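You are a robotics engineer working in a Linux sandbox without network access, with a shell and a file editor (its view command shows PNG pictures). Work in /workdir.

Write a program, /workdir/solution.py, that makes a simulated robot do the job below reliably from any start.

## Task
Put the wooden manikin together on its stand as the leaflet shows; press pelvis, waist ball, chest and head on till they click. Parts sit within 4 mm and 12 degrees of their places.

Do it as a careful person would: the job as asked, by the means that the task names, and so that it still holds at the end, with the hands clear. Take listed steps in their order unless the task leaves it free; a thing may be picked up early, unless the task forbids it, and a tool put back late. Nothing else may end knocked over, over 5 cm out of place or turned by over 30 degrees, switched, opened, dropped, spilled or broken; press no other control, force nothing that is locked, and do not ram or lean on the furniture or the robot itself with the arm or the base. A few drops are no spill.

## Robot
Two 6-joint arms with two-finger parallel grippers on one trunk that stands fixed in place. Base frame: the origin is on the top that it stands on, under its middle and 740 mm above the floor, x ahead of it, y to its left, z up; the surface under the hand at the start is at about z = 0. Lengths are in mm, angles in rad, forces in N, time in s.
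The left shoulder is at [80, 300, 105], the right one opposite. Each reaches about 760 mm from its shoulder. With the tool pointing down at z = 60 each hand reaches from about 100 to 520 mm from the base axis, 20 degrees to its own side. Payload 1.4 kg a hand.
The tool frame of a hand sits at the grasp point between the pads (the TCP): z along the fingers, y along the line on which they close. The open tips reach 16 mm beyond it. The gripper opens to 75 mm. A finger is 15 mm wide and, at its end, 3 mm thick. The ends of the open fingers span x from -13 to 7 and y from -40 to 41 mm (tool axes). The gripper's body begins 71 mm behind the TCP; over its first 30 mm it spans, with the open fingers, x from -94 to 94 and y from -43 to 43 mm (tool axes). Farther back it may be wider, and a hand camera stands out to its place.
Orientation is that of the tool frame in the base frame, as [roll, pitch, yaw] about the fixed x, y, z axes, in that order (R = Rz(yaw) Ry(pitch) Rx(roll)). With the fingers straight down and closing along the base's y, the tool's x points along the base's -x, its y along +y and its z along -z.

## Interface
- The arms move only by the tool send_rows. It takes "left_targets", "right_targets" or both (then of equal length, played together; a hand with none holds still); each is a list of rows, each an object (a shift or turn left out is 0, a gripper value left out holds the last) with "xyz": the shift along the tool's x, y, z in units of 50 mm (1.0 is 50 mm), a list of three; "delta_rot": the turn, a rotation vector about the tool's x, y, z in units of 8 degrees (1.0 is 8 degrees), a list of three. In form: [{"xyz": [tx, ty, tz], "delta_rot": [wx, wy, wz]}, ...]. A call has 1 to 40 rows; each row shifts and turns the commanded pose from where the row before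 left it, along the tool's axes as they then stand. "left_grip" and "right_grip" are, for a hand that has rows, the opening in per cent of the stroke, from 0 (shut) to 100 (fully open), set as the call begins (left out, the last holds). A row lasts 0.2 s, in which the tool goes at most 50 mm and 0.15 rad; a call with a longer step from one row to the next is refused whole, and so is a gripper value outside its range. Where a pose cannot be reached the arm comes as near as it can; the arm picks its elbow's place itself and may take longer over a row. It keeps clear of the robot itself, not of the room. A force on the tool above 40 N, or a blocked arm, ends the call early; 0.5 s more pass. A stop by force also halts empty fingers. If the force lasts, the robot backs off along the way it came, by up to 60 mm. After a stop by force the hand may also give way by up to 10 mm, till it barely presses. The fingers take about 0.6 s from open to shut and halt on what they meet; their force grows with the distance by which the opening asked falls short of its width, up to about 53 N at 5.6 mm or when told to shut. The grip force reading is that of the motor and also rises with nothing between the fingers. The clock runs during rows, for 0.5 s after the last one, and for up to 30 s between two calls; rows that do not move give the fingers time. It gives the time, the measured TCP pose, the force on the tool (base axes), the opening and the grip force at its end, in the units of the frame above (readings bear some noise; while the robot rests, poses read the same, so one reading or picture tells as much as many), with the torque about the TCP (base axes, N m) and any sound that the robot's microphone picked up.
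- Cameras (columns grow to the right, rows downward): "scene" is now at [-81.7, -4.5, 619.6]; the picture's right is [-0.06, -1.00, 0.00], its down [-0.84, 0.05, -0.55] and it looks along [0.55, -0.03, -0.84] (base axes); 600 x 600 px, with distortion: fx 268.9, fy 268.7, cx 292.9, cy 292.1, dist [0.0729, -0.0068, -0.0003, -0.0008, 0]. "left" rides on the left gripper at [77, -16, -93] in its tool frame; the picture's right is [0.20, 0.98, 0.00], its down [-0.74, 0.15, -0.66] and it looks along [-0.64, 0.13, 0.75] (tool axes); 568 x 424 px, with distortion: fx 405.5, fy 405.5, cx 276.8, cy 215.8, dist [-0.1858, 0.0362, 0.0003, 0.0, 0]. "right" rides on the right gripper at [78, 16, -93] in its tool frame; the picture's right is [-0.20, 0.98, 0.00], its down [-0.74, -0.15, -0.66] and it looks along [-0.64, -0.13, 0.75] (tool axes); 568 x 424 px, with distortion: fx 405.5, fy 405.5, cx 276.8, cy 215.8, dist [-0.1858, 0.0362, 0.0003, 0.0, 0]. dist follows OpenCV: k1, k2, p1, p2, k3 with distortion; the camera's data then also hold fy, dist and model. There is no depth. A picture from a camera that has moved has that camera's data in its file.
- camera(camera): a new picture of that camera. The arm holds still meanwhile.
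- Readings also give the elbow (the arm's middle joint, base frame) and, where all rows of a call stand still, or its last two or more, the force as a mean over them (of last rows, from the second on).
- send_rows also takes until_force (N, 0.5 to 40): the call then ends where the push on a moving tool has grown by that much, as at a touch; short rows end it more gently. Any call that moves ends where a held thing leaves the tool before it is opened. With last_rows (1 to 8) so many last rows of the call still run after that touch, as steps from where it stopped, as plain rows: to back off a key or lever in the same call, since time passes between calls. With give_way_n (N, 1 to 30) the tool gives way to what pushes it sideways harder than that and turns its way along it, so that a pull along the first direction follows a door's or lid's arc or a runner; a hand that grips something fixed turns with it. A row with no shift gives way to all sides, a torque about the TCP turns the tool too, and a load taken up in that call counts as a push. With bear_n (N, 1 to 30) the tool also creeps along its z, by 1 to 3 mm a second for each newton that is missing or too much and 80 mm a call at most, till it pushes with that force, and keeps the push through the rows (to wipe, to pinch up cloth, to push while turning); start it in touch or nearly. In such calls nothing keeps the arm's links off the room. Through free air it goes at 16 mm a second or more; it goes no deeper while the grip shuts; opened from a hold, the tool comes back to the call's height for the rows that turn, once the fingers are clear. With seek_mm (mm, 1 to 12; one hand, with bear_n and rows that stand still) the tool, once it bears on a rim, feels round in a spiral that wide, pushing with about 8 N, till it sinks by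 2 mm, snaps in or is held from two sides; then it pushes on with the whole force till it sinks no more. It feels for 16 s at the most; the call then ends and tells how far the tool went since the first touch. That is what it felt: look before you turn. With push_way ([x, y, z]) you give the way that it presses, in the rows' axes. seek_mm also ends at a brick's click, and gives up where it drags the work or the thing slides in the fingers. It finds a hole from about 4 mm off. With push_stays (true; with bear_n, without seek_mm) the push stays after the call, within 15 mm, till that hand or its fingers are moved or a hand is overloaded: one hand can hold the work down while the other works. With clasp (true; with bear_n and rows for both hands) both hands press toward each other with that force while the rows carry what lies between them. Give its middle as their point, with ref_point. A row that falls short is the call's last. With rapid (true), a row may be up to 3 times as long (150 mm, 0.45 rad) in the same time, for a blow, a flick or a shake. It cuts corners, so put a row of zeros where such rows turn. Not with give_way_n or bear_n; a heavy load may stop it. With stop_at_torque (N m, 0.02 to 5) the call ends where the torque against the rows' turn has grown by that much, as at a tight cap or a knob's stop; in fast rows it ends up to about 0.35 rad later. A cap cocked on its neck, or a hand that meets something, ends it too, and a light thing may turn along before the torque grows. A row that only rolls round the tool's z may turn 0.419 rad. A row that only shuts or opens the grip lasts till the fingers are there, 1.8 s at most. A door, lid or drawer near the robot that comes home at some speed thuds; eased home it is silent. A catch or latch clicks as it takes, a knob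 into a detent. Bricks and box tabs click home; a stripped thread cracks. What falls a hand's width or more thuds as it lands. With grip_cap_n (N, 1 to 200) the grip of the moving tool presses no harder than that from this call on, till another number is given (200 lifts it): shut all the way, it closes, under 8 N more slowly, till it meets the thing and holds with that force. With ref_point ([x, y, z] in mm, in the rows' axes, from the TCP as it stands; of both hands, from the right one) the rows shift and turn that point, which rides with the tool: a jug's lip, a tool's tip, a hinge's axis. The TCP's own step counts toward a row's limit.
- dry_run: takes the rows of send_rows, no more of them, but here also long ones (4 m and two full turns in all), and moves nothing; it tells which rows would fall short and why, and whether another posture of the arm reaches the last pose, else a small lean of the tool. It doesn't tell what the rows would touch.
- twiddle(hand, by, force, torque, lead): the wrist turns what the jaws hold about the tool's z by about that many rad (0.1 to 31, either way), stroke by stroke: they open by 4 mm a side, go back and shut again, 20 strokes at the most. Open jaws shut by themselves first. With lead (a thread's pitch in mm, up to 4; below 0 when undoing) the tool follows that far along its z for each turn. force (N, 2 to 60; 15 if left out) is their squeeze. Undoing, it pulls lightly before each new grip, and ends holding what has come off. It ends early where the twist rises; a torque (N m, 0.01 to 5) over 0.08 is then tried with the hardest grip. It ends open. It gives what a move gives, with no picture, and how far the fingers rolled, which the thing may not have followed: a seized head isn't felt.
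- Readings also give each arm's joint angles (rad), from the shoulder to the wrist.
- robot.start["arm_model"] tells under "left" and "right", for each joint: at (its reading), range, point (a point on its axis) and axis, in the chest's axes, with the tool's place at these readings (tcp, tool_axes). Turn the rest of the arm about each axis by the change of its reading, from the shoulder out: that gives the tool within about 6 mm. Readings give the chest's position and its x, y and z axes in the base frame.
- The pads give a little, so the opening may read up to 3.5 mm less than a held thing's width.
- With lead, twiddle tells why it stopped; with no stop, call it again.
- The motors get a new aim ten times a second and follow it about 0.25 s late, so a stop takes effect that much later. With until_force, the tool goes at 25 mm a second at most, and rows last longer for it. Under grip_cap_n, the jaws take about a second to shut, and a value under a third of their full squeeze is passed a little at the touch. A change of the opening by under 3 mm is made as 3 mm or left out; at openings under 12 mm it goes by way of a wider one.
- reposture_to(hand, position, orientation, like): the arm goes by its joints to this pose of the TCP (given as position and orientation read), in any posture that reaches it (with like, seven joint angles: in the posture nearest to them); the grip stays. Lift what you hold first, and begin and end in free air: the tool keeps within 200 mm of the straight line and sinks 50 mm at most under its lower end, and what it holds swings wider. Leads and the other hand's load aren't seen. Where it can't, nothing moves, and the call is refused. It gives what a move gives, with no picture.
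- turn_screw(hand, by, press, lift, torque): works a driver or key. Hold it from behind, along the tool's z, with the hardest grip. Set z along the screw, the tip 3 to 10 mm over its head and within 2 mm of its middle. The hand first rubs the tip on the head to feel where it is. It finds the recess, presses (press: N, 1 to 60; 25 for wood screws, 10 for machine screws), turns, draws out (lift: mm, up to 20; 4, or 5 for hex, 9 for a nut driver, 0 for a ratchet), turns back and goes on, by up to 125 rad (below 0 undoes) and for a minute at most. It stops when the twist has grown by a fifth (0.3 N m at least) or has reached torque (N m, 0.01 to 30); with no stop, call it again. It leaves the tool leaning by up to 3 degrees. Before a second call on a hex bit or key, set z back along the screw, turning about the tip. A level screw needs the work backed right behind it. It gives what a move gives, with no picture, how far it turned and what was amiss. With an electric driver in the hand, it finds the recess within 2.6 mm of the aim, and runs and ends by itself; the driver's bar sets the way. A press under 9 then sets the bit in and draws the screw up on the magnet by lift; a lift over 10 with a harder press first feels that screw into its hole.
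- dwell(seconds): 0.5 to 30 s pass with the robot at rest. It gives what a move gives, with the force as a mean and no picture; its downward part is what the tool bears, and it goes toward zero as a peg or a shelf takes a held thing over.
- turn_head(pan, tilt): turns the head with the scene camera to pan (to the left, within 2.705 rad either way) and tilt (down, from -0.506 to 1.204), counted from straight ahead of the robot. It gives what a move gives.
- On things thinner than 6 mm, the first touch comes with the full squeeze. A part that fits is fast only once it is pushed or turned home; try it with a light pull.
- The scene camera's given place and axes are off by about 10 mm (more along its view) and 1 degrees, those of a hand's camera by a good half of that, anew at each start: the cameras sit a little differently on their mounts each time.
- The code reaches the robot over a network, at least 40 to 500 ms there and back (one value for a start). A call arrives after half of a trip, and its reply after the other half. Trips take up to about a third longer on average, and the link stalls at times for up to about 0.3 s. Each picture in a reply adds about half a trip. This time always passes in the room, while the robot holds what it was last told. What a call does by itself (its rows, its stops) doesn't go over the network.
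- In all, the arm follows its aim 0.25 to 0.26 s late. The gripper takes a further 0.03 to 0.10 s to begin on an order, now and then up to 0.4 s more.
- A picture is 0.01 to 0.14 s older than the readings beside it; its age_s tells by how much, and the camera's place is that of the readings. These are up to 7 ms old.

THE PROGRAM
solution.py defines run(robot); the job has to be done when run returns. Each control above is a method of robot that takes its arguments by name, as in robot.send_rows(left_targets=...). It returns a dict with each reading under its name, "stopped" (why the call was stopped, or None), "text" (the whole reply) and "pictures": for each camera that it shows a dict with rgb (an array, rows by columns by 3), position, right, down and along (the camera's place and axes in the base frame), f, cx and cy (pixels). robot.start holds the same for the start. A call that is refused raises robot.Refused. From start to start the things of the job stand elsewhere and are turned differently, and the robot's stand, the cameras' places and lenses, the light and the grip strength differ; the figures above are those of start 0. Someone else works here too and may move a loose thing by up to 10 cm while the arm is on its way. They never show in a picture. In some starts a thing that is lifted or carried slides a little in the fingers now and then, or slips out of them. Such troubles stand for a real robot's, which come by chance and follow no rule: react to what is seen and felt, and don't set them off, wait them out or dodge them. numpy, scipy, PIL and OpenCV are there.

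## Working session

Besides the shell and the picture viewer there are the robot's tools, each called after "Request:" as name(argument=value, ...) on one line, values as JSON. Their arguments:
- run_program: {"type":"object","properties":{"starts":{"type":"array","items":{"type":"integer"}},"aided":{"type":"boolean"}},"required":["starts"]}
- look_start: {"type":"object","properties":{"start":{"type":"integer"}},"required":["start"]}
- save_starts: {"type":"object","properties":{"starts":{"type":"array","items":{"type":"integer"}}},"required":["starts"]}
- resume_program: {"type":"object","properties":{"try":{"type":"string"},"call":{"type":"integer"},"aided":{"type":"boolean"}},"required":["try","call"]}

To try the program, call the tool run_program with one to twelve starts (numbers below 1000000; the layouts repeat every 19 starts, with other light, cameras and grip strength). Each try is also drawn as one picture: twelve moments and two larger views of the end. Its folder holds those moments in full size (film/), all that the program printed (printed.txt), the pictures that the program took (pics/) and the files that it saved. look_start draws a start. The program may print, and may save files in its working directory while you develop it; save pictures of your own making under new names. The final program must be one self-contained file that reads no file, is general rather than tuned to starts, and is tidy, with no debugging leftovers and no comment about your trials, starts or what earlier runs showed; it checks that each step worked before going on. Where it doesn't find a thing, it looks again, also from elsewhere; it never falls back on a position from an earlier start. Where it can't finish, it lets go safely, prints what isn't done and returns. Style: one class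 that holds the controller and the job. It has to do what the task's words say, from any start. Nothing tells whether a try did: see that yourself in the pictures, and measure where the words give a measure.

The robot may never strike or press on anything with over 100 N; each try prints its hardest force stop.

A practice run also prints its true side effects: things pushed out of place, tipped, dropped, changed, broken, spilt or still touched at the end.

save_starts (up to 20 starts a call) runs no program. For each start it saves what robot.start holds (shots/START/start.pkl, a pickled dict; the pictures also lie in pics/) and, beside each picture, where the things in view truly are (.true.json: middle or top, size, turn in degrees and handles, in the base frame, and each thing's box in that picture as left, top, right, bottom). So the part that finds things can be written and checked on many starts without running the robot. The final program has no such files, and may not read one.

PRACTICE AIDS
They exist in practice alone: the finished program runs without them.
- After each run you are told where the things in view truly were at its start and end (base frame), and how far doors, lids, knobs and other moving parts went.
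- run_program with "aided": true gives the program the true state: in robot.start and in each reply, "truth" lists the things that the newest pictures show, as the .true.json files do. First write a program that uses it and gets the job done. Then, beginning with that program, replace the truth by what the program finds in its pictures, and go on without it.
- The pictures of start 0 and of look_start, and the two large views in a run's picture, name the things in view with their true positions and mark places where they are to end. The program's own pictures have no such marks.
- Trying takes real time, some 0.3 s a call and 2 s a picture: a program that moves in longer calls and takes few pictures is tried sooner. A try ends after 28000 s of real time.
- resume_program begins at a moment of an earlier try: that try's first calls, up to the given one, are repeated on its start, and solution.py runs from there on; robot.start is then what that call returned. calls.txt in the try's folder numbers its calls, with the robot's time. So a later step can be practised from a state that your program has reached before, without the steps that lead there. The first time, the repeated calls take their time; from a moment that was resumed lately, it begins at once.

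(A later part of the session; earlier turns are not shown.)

```bash
cd /workdir/dev; ls -la . src exp tmp | head -120; wc -l src/*.py
```

```text
.:
total 228
drwxr-xr-x 5 agent agent  4096 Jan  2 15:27 .
drwxr-xr-x 8 agent agent  4096 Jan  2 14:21 ..
drwxr-xr-x 2 agent agent  4096 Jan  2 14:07 __pycache__
-rw-r--r-- 1 agent agent   624 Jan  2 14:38 build.py
-rw-r--r-- 1 agent agent  3613 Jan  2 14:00 calib.py
-rw-r--r-- 1 agent agent  1171 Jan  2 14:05 carve.py
-rw-r--r-- 1 agent agent  1442 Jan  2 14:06 cdrv.py
-rw-r--r-- 1 agent agent  1174 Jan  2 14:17 chk.py
-rw-r--r-- 1 agent agent   842 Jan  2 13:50 coarse.py
-rw-r--r-- 1 agent agent  1504 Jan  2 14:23 core0.py
-rw-r--r-- 1 agent agent  3964 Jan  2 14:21 design.py
-rw-r--r-- 1 agent agent  1416 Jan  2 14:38 devhooks.py
-rw-r--r-- 1 agent agent  1175 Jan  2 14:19 dims.py
-rw-r--r-- 1 agent agent  3600 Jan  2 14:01 drv.py
drwxr-xr-x 2 agent agent  4096 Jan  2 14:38 exp
-rw-r--r-- 1 agent agent   880 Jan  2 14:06 fake.py
-rw-r--r-- 1 agent agent  1045 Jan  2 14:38 fake2.py
-rw-r--r-- 1 agent agent  2610 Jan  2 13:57 fitkin.py
-rw-r--r-- 1 agent agent  2358 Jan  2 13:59 fitkin2.py
-rw-r--r-- 1 agent agent  1053 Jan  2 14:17 fitkin3.py
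-rw-r--r-- 1 agent agent  3536 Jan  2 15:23 fitshape.py
-rw-r--r-- 1 agent agent  3211 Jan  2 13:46 kin.py
-rw-r--r-- 1 agent agent  1580 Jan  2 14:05 meas.py
-rw-r--r-- 1 agent agent  5109 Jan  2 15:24 off.py
-rw-r--r-- 1 agent agent  4774 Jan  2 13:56 sfm.py
-rw-r--r-- 1 agent agent  4185 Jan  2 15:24 shapes.py
-rw-r--r-- 1 agent agent   775 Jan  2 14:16 sheet.py
-rw-r--r-- 1 agent agent 57448 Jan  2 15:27 sol.py
drwxr-xr-x 2 agent agent  4096 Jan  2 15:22 src
-rw-r--r-- 1 agent agent   212 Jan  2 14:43 t1.py
-rw-r--r-- 1 agent agent   492 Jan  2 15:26 t10.py
-rw-r--r-- 1 agent agent   545 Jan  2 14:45 t2.py
-rw-r--r-- 1 agent agent  2016 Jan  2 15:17 t3.py
-rw-r--r-- 1 agent agent   826 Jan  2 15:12 t4.py
-rw-r--r-- 1 agent agent   437 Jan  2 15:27 t5.py
-rw-r--r-- 1 agent agent   872 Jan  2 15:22 t6.py
-rw-r--r-- 1 agent agent  2267 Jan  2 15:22 t7.py
-rw-r--r-- 1 agent agent  2088 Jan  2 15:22 t8.py
-rw-r--r-- 1 agent agent   846 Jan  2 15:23 t9.py
-rw-r--r-- 1 agent agent   862 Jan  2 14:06 tip.py

exp:
total 12
drwxr-xr-x 2 agent agent 4096 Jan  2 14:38 .
drwxr-xr-x 5 agent agent 4096 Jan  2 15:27 ..
-rw-r--r-- 1 agent agent  173 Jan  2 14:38 survey.py

src:
total 80
drwxr-xr-x 2 agent agent  4096 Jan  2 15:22 .
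drwxr-xr-x 5 agent agent  4096 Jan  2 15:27 ..
-rw-r--r-- 1 agent agent  3098 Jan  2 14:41 00_head.py
-rw-r--r-- 1 agent agent  4836 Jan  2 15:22 10_arm.py
-rw-r--r-- 1 agent agent  4696 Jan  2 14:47 20_solids.py
-rw-r--r-- 1 agent agent  2712 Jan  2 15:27 25_kinds.py
-rw-r--r-- 1 agent agent  6541 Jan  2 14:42 30_pictures.py
-rw-r--r-- 1 agent agent  9090 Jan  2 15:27 40_edges.py
-rw-r--r-- 1 agent agent 10452 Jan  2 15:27 50_core.py
-rw-r--r-- 1 agent agent 14605 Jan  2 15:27 60_seeing.py
   94 src/00_head.py
  102 src/10_arm.py
   98 src/20_solids.py
   51 src/25_kinds.py
  112 src/30_pictures.py
  174 src/40_edges.py
  197 src/50_core.py
  238 src/60_seeing.py
 1066 totalls: cannot access 'tmp': No such file or directory
```

```bash
cd /workdir/dev; cat src/00_head.py src/10_arm.py src/20_solids.py src/25_kinds.py shapes.py
```

```text
"""Puts the wooden drawing manikin together on its stand.

Lengths are in mm, angles in rad. A pose is a 4 x 4 matrix. A part's own frame has its origin in the
middle of its underside and its z along its length.
"""
from itertools import combinations, product
from types import SimpleNamespace as Record

import cv2
import numpy as np
from scipy import ndimage, sparse
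from scipy.sparse.csgraph import connected_components
from scipy.spatial import ConvexHull, cKDTree
from scipy.spatial.distance import cdist
from scipy.spatial.transform import Rotation

HANDS = ("left", "right")
SIDE = {"left": 1.0, "right": -1.0}
OTHER = {"left": "right", "right": "left"}
UP = np.array([0.0, 0.0, 1.0])


# ---------------------------------------------------------------- poses

def turn(vector):
    """The rotation matrix of a rotation vector, or of each of several."""
    return Rotation.from_rotvec(np.asarray(vector, float)).as_matrix()


def turn_vector(matrix):
    return Rotation.from_matrix(matrix).as_rotvec()


def about(axis, angle):
    """The rotation matrix about axis 0, 1 or 2, for an angle or an array of angles."""
    angle = np.asarray(angle, float)
    i, j = (axis + 1) % 3, (axis + 2) % 3
    matrix = np.zeros(angle.shape + (3, 3))
    matrix[..., axis, axis] = 1
    matrix[..., i, i] = matrix[..., j, j] = np.cos(angle)
    matrix[..., j, i] = np.sin(angle)
    matrix[..., i, j] = -np.sin(angle)
    return matrix


def make_pose(rotation=np.eye(3), position=(0, 0, 0)):
    rotation, position = np.asarray(rotation, float), np.asarray(position, float)
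    pose = np.zeros(np.broadcast_shapes(rotation.shape[:-2], position.shape[:-1]) + (4, 4))
    pose[..., :3, :3], pose[..., :3, 3], pose[..., 3, 3] = rotation, position, 1
    return pose


def shift(vector):
    return make_pose(position=vector)


def inverse(pose):
    back = np.swapaxes(pose[..., :3, :3], -1, -2)
    return make_pose(back, -(back @ pose[..., :3, 3:])[..., 0])


def carry(pose, points):
    """Points given in a pose's frame, in the frame that the pose is given in."""
    return np.asarray(points, float) @ pose[:3, :3].T + pose[:3, 3]


def nudge(pose, step):
    """The pose shifted by step[:3] and turned about its own origin by step[3:], both in the base axes."""
    return make_pose(turn(step[3:]) @ pose[:3, :3], pose[:3, 3] + step[:3])


def deviation(pose, reference):
    """The nudge that takes the reference to the pose."""
    return np.r_[pose[:3, 3] - reference[:3, 3], turn_vector(pose[:3, :3] @ reference[:3, :3].T)]


def unit(vector):
    vector = np.asarray(vector, float)
    return vector / np.maximum(np.linalg.norm(vector, axis=-1, keepdims=True), 1e-12)


def cross_matrix(vector):
    return np.cross(np.eye(3), np.asarray(vector, float)[..., None, :])


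def angle_between(a, b):
    return np.arccos(np.clip(np.sum(unit(a) * unit(b), -1), -1, 1))


def hand_rotation(yaw, pitch, roll=0.0):
    """Fingers down, rolled about themselves, swung forward by pitch and then headed by yaw."""
    return about(2, yaw) @ about(1, np.pi - np.asarray(pitch, float)) @ about(2, roll)


# ---------------------------------------------------------------- the arm

SHOULDER, UPPER_ARM, FOREARM, FOREARM_BEND, WRIST = 20.0, 264.0, 252.25, 0.2401, 74.0
TCP_OFFSET = np.array([44.0, 0.0, 166.2])
JOINT_LOW = np.array([-2.583, -1.536, 0.45, -1.536, 0.035, -2.059])
JOINT_HIGH = np.array([3.019, 2.059, 3.054, 1.536, 3.107, 2.059])
JOINT_SAG = np.radians([0, 0.04, 0.08, 0.24, 0.7, 0])             # per N m of load
JOINT_PLAY = np.radians([0.115, 0.01, 0, 0, 0.055, 0.02])
LINK_MASSES = ((1, 1.47, (0, 0, 132)), (2, 0.98, (-30, 0, 122)), (3, 0.47, (0, 0, 37)),
               (4, 0.4, (0, 0, 10)), (5, 0.7, (-34, 0, -96)))

# An arm's errors: its camera's shift and turn on the mount, the joints' zeros, its foot's shift and lean.
ERROR_SPREAD = np.r_[4, 4, 8, [0.012] * 3, [0.03] * 6, [7] * 3, 0.005, 0.015]
ERROR_COUNT = len(ERROR_SPREAD)


def arm_foot(hand):
    return np.array([60.0, 300.0 * SIDE[hand], 105.0])


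def link_poses(hand, joints):
    """The poses of the six links; the last is the tool's."""
    q, side = np.moveaxis(np.asarray(joints, float), -1, 0), SIDE[hand]
    steps = ((about(2, -side * q[0]), arm_foot(hand)),
             (about(1, q[1]), (SHOULDER, 0, 0)),
             (about(1, q[2]), (0, 0, UPPER_ARM)),
             (about(1, q[3]), (-FOREARM * np.sin(FOREARM_BEND), 0, FOREARM * np.cos(FOREARM_BEND))),
             (about(0, -side * (q[4] - np.pi / 2)), (0, 0, WRIST)),
             (about(2, -side * q[5]), (0, 0, 0)))
    poses = [np.eye(4)]
    for rotation, position in steps:
        poses.append(poses[-1] @ make_pose(rotation, position))
    return poses[1:-1] + [poses[-1] @ shift(TCP_OFFSET)]


def joint_axes(hand, links):
    """Each joint's direction and a point on it."""
    side = SIDE[hand]
    ways = [links[i][..., :3, axis] * sign
            for i, (axis, sign) in enumerate(((2, -side), (1, 1), (1, 1), (1, 1), (0, -side), (2, -side)))]
    return np.stack(ways, -2), np.stack([links[i][..., :3, 3] for i in (0, 1, 2, 3, 4, 4)], -2)


def solve_joints(hand, pose):
    """The joint angles that give a tool pose; nan where it is too far."""
    rotation, side = pose[..., :3, :3], SIDE[hand]
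    wrist = pose[..., :3, 3] - rotation @ TCP_OFFSET - arm_foot(hand)
    heading = np.arctan2(wrist[..., 1], wrist[..., 0])
    local = about(2, -heading) @ rotation
    pitch = (np.arctan2(local[..., 0, 2], local[..., 2, 2]) + 0.8) % (2 * np.pi) - 0.8
    swing = np.arcsin(np.clip(-local[..., 1, 2], -1, 1))
    out = np.hypot(wrist[..., 0], wrist[..., 1]) - SHOULDER - WRIST * np.sin(pitch)
    up = wrist[..., 2] - WRIST * np.cos(pitch)
    cosine = (out ** 2 + up ** 2 - UPPER_ARM ** 2 - FOREARM ** 2) / (2 * UPPER_ARM * FOREARM)
    bend = np.arccos(np.where(np.abs(cosine) <= 1, cosine, np.nan))
    lean = np.arctan2(out, up) - np.arctan2(FOREARM * np.sin(bend), UPPER_ARM + FOREARM * np.cos(bend))
    rest = about(0, -swing) @ about(1, -pitch) @ local
    roll = np.arctan2(rest[..., 1, 0], rest[..., 0, 0])
    elbow = bend + FOREARM_BEND
    return np.stack([-side * heading, lean, elbow, pitch - lean - elbow, np.pi / 2 - side * swing, -side * roll], -1)


def joint_room(joints):
    """How far the joint nearest to its end is from it; negative where the pose is out of reach."""
    return np.nan_to_num(np.minimum(joints - JOINT_LOW, JOINT_HIGH - joints).min(-1), nan=-1.0)


def sag(hand, joints):
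    """How far the joints give under the arm's own weight."""
    links = link_poses(hand, joints)
    ways, points = joint_axes(hand, links)
    torque = 0.0
    for link, mass, middle in LINK_MASSES:
        lever = (links[link] @ np.r_[middle, 1])[..., None, :3] - points
        torque = torque + (np.cross(lever, UP * -9.81e-3 * mass) * ways).sum(-1) * (np.arange(6) <= link)
    return JOINT_SAG * torque


def foot_error(hand, errors):
    return make_pose(turn(np.r_[errors[15:], 0]), arm_foot(hand) + errors[12:15]) @ shift(-arm_foot(hand))


def true_links(hand, joints, play, errors):
    """Where the links truly are at these joint readings."""
    angles = joints + errors[6:12] + sag(hand, joints) - JOINT_PLAY * play
    foot = foot_error(hand, errors)
    return [foot @ link for link in link_poses(hand, angles)]


def true_camera(hand, joints, play, errors, mount):
    """Where the hand's camera truly is, and how that changes with each of the arm's errors."""
    links = true_links(hand, joints, play, errors)
    pose = links[-1] @ mount @ make_pose(turn(errors[3:6]), errors[:3])
    ways, points = joint_axes(hand, links)
    change = np.zeros((6, ERROR_COUNT))
    change[:3, :3] = change[3:, 3:6] = pose[:3, :3]
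    change[:, 6:12] = np.r_[np.cross(ways, pose[:3, 3] - points).T, ways.T]
    change[:3, 12:15] = np.eye(3)
    change[:, 15:] = np.r_[-cross_matrix(pose[:3, 3] - arm_foot(hand)), np.eye(3)][:, :2]
    return pose, change




# ---------------------------------------------------------------- solids

def solid(points, stuff=None):
    """The convex hull of some points. Its outline is looked for in pictures only if it has a stuff."""
    points = np.asarray(points, float)
    hull = ConvexHull(points)
    points = points[hull.vertices]
    middle = (points.min(0) + points.max(0)) / 2
    return Record(points=points, planes=np.unique(hull.equations.round(5), axis=0), stuff=stuff,
                  middle=middle, radius=np.linalg.norm(points - middle, axis=1).max())


def block(xs, ys, zs, stuff=None):
    return solid(list(product(xs, ys, zs)), stuff)


def loft(rows, stuff=None, at=(0, 0, 0), power=2.0, corners=32):
    """A solid round about z, from rows of (z, radius) or (z, half depth, half width); a higher power is squarer."""
    angles = np.arange(corners) * 2 * np.pi / corners
    ring = np.c_[np.cos(angles), np.sin(angles)]
    ring *= (1 + (np.pi / corners) ** 2 / 3) / np.linalg.norm(ring, power, axis=1, keepdims=True)
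    return solid(np.concatenate([np.c_[ring * row[1:], np.full(corners, row[0])] for row in rows]) + at, stuff)


def ball(middle, radius, low, high, stuff, at=(0, 0, 0)):
    """A ball on the z axis, cut flat at two heights."""
    angles = np.linspace(*np.arcsin(np.clip((np.array([low, high]) - middle) / radius, -0.99, 0.99)), 9)
    return loft(np.c_[middle + radius * np.sin(angles), radius * np.cos(angles)], stuff, at, corners=24)


def skin(pieces, spacing):
    """Points about that far apart all over some solids."""
    found = []
    for piece in pieces:
        corners = piece.points[ConvexHull(piece.points).simplices]
        steps = int(np.linalg.norm(corners - np.roll(corners, 1, 1), axis=2).max() / spacing * 2) + 1
        shares = np.array([(i, j, steps - i - j) for i in range(steps + 1) for j in range(steps + 1 - i)]) / steps
        found.append((shares @ corners).reshape(-1, 3))
    found = np.concatenate(found)
    return found[np.unique(np.round(found / spacing), axis=0, return_index=True)[1]]


def bundle(pieces, margins):
    """Solids, each grown by a margin, in the form that distance_to takes."""
    planes = [piece.planes - [0, 0, 0, margin] for piece, margin in zip(pieces, margins)]
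    return np.concatenate(planes).astype(np.float32), np.cumsum([0] + [len(p) for p in planes[:-1]])


def distance_to(bundled, points):
    planes, starts = bundled
    return np.maximum.reduceat(planes[:, :3] @ points.astype(np.float32).T + planes[:, 3:], starts).min(0)


# ---------------------------------------------------------------- the hand

def finger_piece(rows):
    """A piece of the finger on the tool's +y side, from rows of (z, lowest x, highest x, thickness)."""
    return solid([(x, y, z) for z, low, high, thick in rows for x in (low, high) for y in (0, thick)])


FINGER = [finger_piece([(16, -6, 6, 3), (-12, -32, 7, 7)]),
          finger_piece([(-12, -32, 7, 7), (-32, -50, 8, 15), (-65, -50, 9, 27)]),
          finger_piece([(-32, -50, -49, 15), (-52, -95, -49, 22), (-65, -95, -49, 27)])]
PALM = [block((-96, 9), (-43, 43), (-63, -88)),
        loft([(-88, 31), (-190, 31)], at=(-44, 0, 0), corners=8),
        block((-96, -60), (-25, 25), (-88, -114)),
        block((-116, -10), (-36, 36), (-138, -202)),
        solid([(x, y + dy, z + dz) for x, y, z in ((-14, 8, -122), (85, 16, -110))
               for dy in (-6, 6) for dz in (-7, 7)]),
        block((70, 103), (2, 32), (-92, -124))]
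FINGER_BUNDLE = bundle(FINGER, (0, 1, 3))
PALM_BUNDLE = bundle(PALM, [5] * len(PALM))
FINGER_CORNERS = np.concatenate([piece.points for piece in FINGER])
PALM_CORNERS = np.concatenate([piece.points for piece in PALM])
HAND_MIDDLE, HAND_RADIUS = np.array([-10.0, 0.0, -90.0]), 165.0
OPEN_GAP, FINGER_TIP = 75.0, 16.0
ARM_BALLS = ([(1, (0, 0, z), 55) for z in (110, 160, 210, 264)]
             + [(2, (-60, 0, z), 48) for z in (40, 90, 140, 190, 245)] + [(3, (0, 0, 40), 46), (3, (0, 0, 74), 46)])


def hand_distance(hand, points, gap):
    """How far points given in the tool frame are from the hand."""
    x, y, z = points.T
    return np.minimum(distance_to(FINGER_BUNDLE, np.c_[x, np.abs(y) - gap / 2, z]),
                      distance_to(PALM_BUNDLE, np.c_[x, -SIDE[hand] * y, z]))


def hand_corners(hand, gap):
    finger = FINGER_CORNERS + (0, gap / 2, 0)
    return np.r_[finger, finger * (1, -1, 1)], PALM_CORNERS * (1, -SIDE[hand], 1)


def arm_balls(links):
    """The middles of balls that cover the arm's links, and their radii."""
    middles = np.stack([(links[link] @ np.r_[place, 1])[..., :3] for link, place, _ in ARM_BALLS], -2)
    return middles, np.array([radius for _, _, radius in ARM_BALLS], float)


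# ---------------------------------------------------------------- the kit

import sys as _s; _s.path.insert(0,'/workdir/dev'); exec(open('/workdir/dev/shapes.py').read().replace('from sol import *',''))

BOARD_HALF, BOARD_TOP = np.array([250.0, 310.0]), 9.0
LEAFLET_FOOT, LEAFLET_LEAN, LEAFLET_HALF = 43.0, 0.73, 212.0          # its face: x = foot + lean * z, from the board's middle


def make_kind(name, pieces, height, rests=(), symmetry=1):
    """A kind of thing. Its rests are (axis, degrees) from upright; its symmetry about z is 1, 2 or 0 for round."""
    points = np.concatenate([piece.points for piece in pieces])
    low, high = points.min(0), points.max(0)
    grid = np.stack(np.meshgrid(*map(np.arange, low + 1, high, [4] * 3)), -1).reshape(-1, 3)
    wood = [piece for piece in pieces if piece.stuff == "wood"]
    return Record(name=name, pieces=pieces, height=height, symmetry=symmetry, points=points, middle=(low + high) / 2,
                  radius=np.linalg.norm(points - (low + high) / 2, axis=1).max(),
                  rests=[about(axis, np.radians(degrees)) for axis, degrees in rests],
                  wooden=np.array([piece.stuff == "wood" for piece in pieces]),
                  core=grid[distance_to(bundle(wood, [0] * len(wood)), grid) < 0] if wood else None,
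                  skin=skin(pieces, 4), rough_skin=skin(pieces, 9))


FOOT = make_kind("foot", make("foot"), 20, [(0, 0), (0, 90), (0, -90), (1, 90), (1, -150)])
SHIN = make_kind("shin", make("shin"), 58, [(1, 0), (1, 84)], 0)
THIGH = make_kind("thigh", make("thigh"), 62, [(1, 0), (1, 82)], 0)
PELVIS = make_kind("pelvis", make("pelvis"), 30.5, [(1, 0), (1, 25), (1, 90), (1, 140)], 2)
WAIST = make_kind("waist ball", make("ball"), 22, [(1, 0), (1, 70), (1, 125)], 0)
CHEST = make_kind("chest", make("chest"), 52, [(1, 0), (1, 85), (1, 145), (0, 75)], 2)
HEAD = make_kind("head", make("head"), 48, [(1, 0), (1, 77), (1, 100)], 0)
ARM = make_kind("arm", make("arm"), 9, [(1, 90), (1, -90)])
STAND = make_kind("stand", make("stand"), 18, symmetry=2)
POST = make_kind("post", make("post"), 134)
LOOSE_KINDS = (FOOT, FOOT, SHIN, SHIN, THIGH, THIGH, PELVIS, WAIST, CHEST, HEAD)


def make_thing(kind, pose=None):
    return Record(kind=kind, pose=pose, support=0.0, seen=0)


def expect(thing, spreads, pose=None):
    """Says where the next fit expects a thing, with the spreads of its place (x and y, z) and turn (tilt, yaw)."""
    flat, height, tilt, yaw = spreads
    thing.pose = thing.prior = thing.pose if pose is None else pose
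    thing.firmness = np.diag(np.array([flat, flat, height, tilt, tilt, yaw], float) ** -2)
    return thing


def middle_of(thing):
    return carry(thing.pose, thing.kind.middle)
"""parametric shapes for measuring"""
from sol import *
P={'foot':dict(heel=11.78,toe=33.41,w=9.27,rt=8.07,rh=5.52,t=10.1,ch=0.73,bz=15.63,br=7.72,top=20.1,pr=2.18,pl=10.89),
'shin':dict(r0=6.42,r1=7.3,r2=8.47,r3=9.47,r4=10.38,r5=10.13,r6=8.69,e=47.52,bz=52.59,br=8.7,top=58.17,pr=2.25,pl=10.83),
'thigh':dict(r0=7.75,r1=9.55,r2=10.76,r3=11.95,r4=13.1,r5=12.96,r6=11.02,e=52.0,bz=55.34,br=10.42,top=62.08,pr=2.29,pl=10.9),
'pelvis':dict(a0=14.28,a1=17.67,a2=19.14,a3=18.94,a4=17.6,a5=14.71,a6=11.67,b0=25.7,b1=28.69,b2=30.73,b3=30.66,b4=28.47,b5=24.01,b6=19.41,pw=2.75,top=31.15,pr=2.29,pl=9.86),
'ball':dict(bz=11.39,br=15.03,top=22.22,pr=2.29,pl=10.79),
'chest':dict(a0=12.0,a1=14.99,a2=16.67,a3=18.48,a4=19.18,a5=19.37,a6=17.78,b0=19.12,b1=23.49,b2=26.24,b3=29.13,b4=30.33,b5=31.31,b6=28.91,pw=2.75,top=51.85,pr=1.2,pl=11.14,hy=22.06,hw=3.12),
'head':dict(n=7.57,nz=9.87,r0=8.08,r1=11.6,r2=13.84,r3=15.41,r4=15.83,r5=14.58,r6=11.44,r7=6.44,top=48.0),
'arm':dict(bx=5.42,b0=2.98,bh=7.49,sy=24.99,sz=-0.54,sr=9.32,u0=7.33,u1=8.33,u2=7.36,u3=5.69,ez=-56.04,er=6.39,f0=5.8,f1=6.84,f2=5.22,f3=4.17,fz=-98.97,hx=7.58,hy=4.24,end=-122.33,lean=0.053),
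'stand':dict(R=59.83,t=17.82,ch=3.89,rr=1.84,top=168.64,py=19.05,pw=2.78,ph=8.03,rx=-0.09,px=-0.18),
'post':dict(wx=7.76,wy=7.8,h=134.01)}
def peg(p): return loft([(p['top']+0.05,p['pr']),(p['top']+p['pl']-1,p['pr']),(p['top']+p['pl'],p['pr']-0.7)],'steel',corners=16)
def sole(p):
    a=np.linspace(0,np.pi/2,7); pts=[]
    for z,ins in((0,p['ch']),(p['ch'],0),(p['t']-p['ch'],0),(p['t'],p['ch'])):
        for sx,end,r in((-1,p['toe'],p['rt']),(1,p['heel'],p['rh'])):
            for sy in(1,-1): pts.append(np.c_[sx*(end-r+(r-ins)*np.cos(a)),sy*(p['w']-r+(r-ins)*np.sin(a)),np.full(7,z)])
    return solid(np.concatenate(pts),'wood')
def make(k,p=None):
    p=p or P[k]
    if k=='foot': return [sole(p),ball(p['bz'],p['br'],p['t'],p['top'],'wood'),peg(p)]
    if k in('shin','thigh'):
        zs=np.array([0,.17,.34,.51,.68,.85,1])*p['e']
        return [loft([(z,p[f'r{i}']) for i,z in enumerate(zs)],'wood'),ball(p['bz'],p['br'],p['e'],p['top'],'wood'),peg(p)]
    if k=='pelvis':
        zs=np.array([0,.1,.27,.48,.7,.88,1])*p['top']
        return [loft([(z,p[f'a{i}'],p[f'b{i}']) for i,z in enumerate(zs)],'wood',power=p['pw'],corners=48),peg(p)]
    if k=='ball': return [ball(p['bz'],p['br'],0,p['top'],'wood'),peg(p)]
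    if k=='chest':
        zs=np.array([0,.17,.34,.52,.7,.86,1])*p['top']; w=p['hw']
        return [loft([(z,p[f'a{i}'],p[f'b{i}']) for i,z in enumerate(zs)],'wood',power=p['pw'],corners=48),peg(p)]+[block((-w,w),(y-w,y+w),(p['top'],p['top']+.1),'hole') for y in(-p['hy'],p['hy'])]
    if k=='head':
        zs=p['nz']+np.array([0,.15,.3,.47,.64,.8,.92,1])*(p['top']-p['nz'])
        return [loft([(z,p[f'r{i}']) for i,z in enumerate(zs)],'wood'),loft([(0,p['n']),(p['nz']+1,p['n'])],'wood',corners=24)]
    if k=='arm':
        at=(0,p['sy'],0); sz=p['sz']
        up=loft([(z,p[f'u{i}']) for i,z in enumerate(np.linspace(sz-5,p['ez']+3,4))],'wood',at,corners=20)
        fo=loft([(z,p[f'f{i}']) for i,z in enumerate(np.linspace(p['ez']-3,p['fz'],4))],'wood',at,corners=20)
        L=p['fz']-p['end']
        ha=loft([(p['fz']+1,p['hx']*.65,p['hy']*.9),(p['fz']-.35*L,p['hx'],p['hy']),(p['fz']-.75*L,p['hx']*.85,p['hy']*.85),(p['end'],p['hx']*.35,p['hy']*.35)],'wood',at,corners=20)
        limb=[up,ball(p['ez'],p['er'],p['ez']-4,p['ez']+4,'wood',at),fo,ha]
        limb=[solid(q.points+np.outer(sz-q.points[:,2],[0,p['lean'],0]),'wood') for q in limb]
        bar=solid([(sx*(p['bx']-c[0]),y,z) for sx in(1,-1) for y0 in(0,1) for c in((0,1,1),(1,0,1),(1,1,0)) for y in[(-p['b0']+c[1],p['sy']-3)[y0]] for z in(c[2],p['bh']-c[2])],'wood')
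        return [bar,ball(sz,p['sr'],-99,99,'wood',at)]+limb
    if k=='stand':
        w=p['pw']
        return [loft([(0,p['R']),(p['t']-p['ch'],p['R']),(p['t'],p['R']-p['ch'])],'black',corners=72),loft([(p['t'],p['rr']),(p['top'],p['rr'])],'steel',(p['rx'],0,0),corners=12)]+[block((p['px']-w,p['px']+w),(y-w,y+w),(p['t'],p['t']+p['ph']),'steel') for y in(-p['py'],p['py'])]
    if k=='post': return [block((-p['wx'],p['wx']),(-p['wy'],p['wy']),(0,p['h']),'wood')]
```

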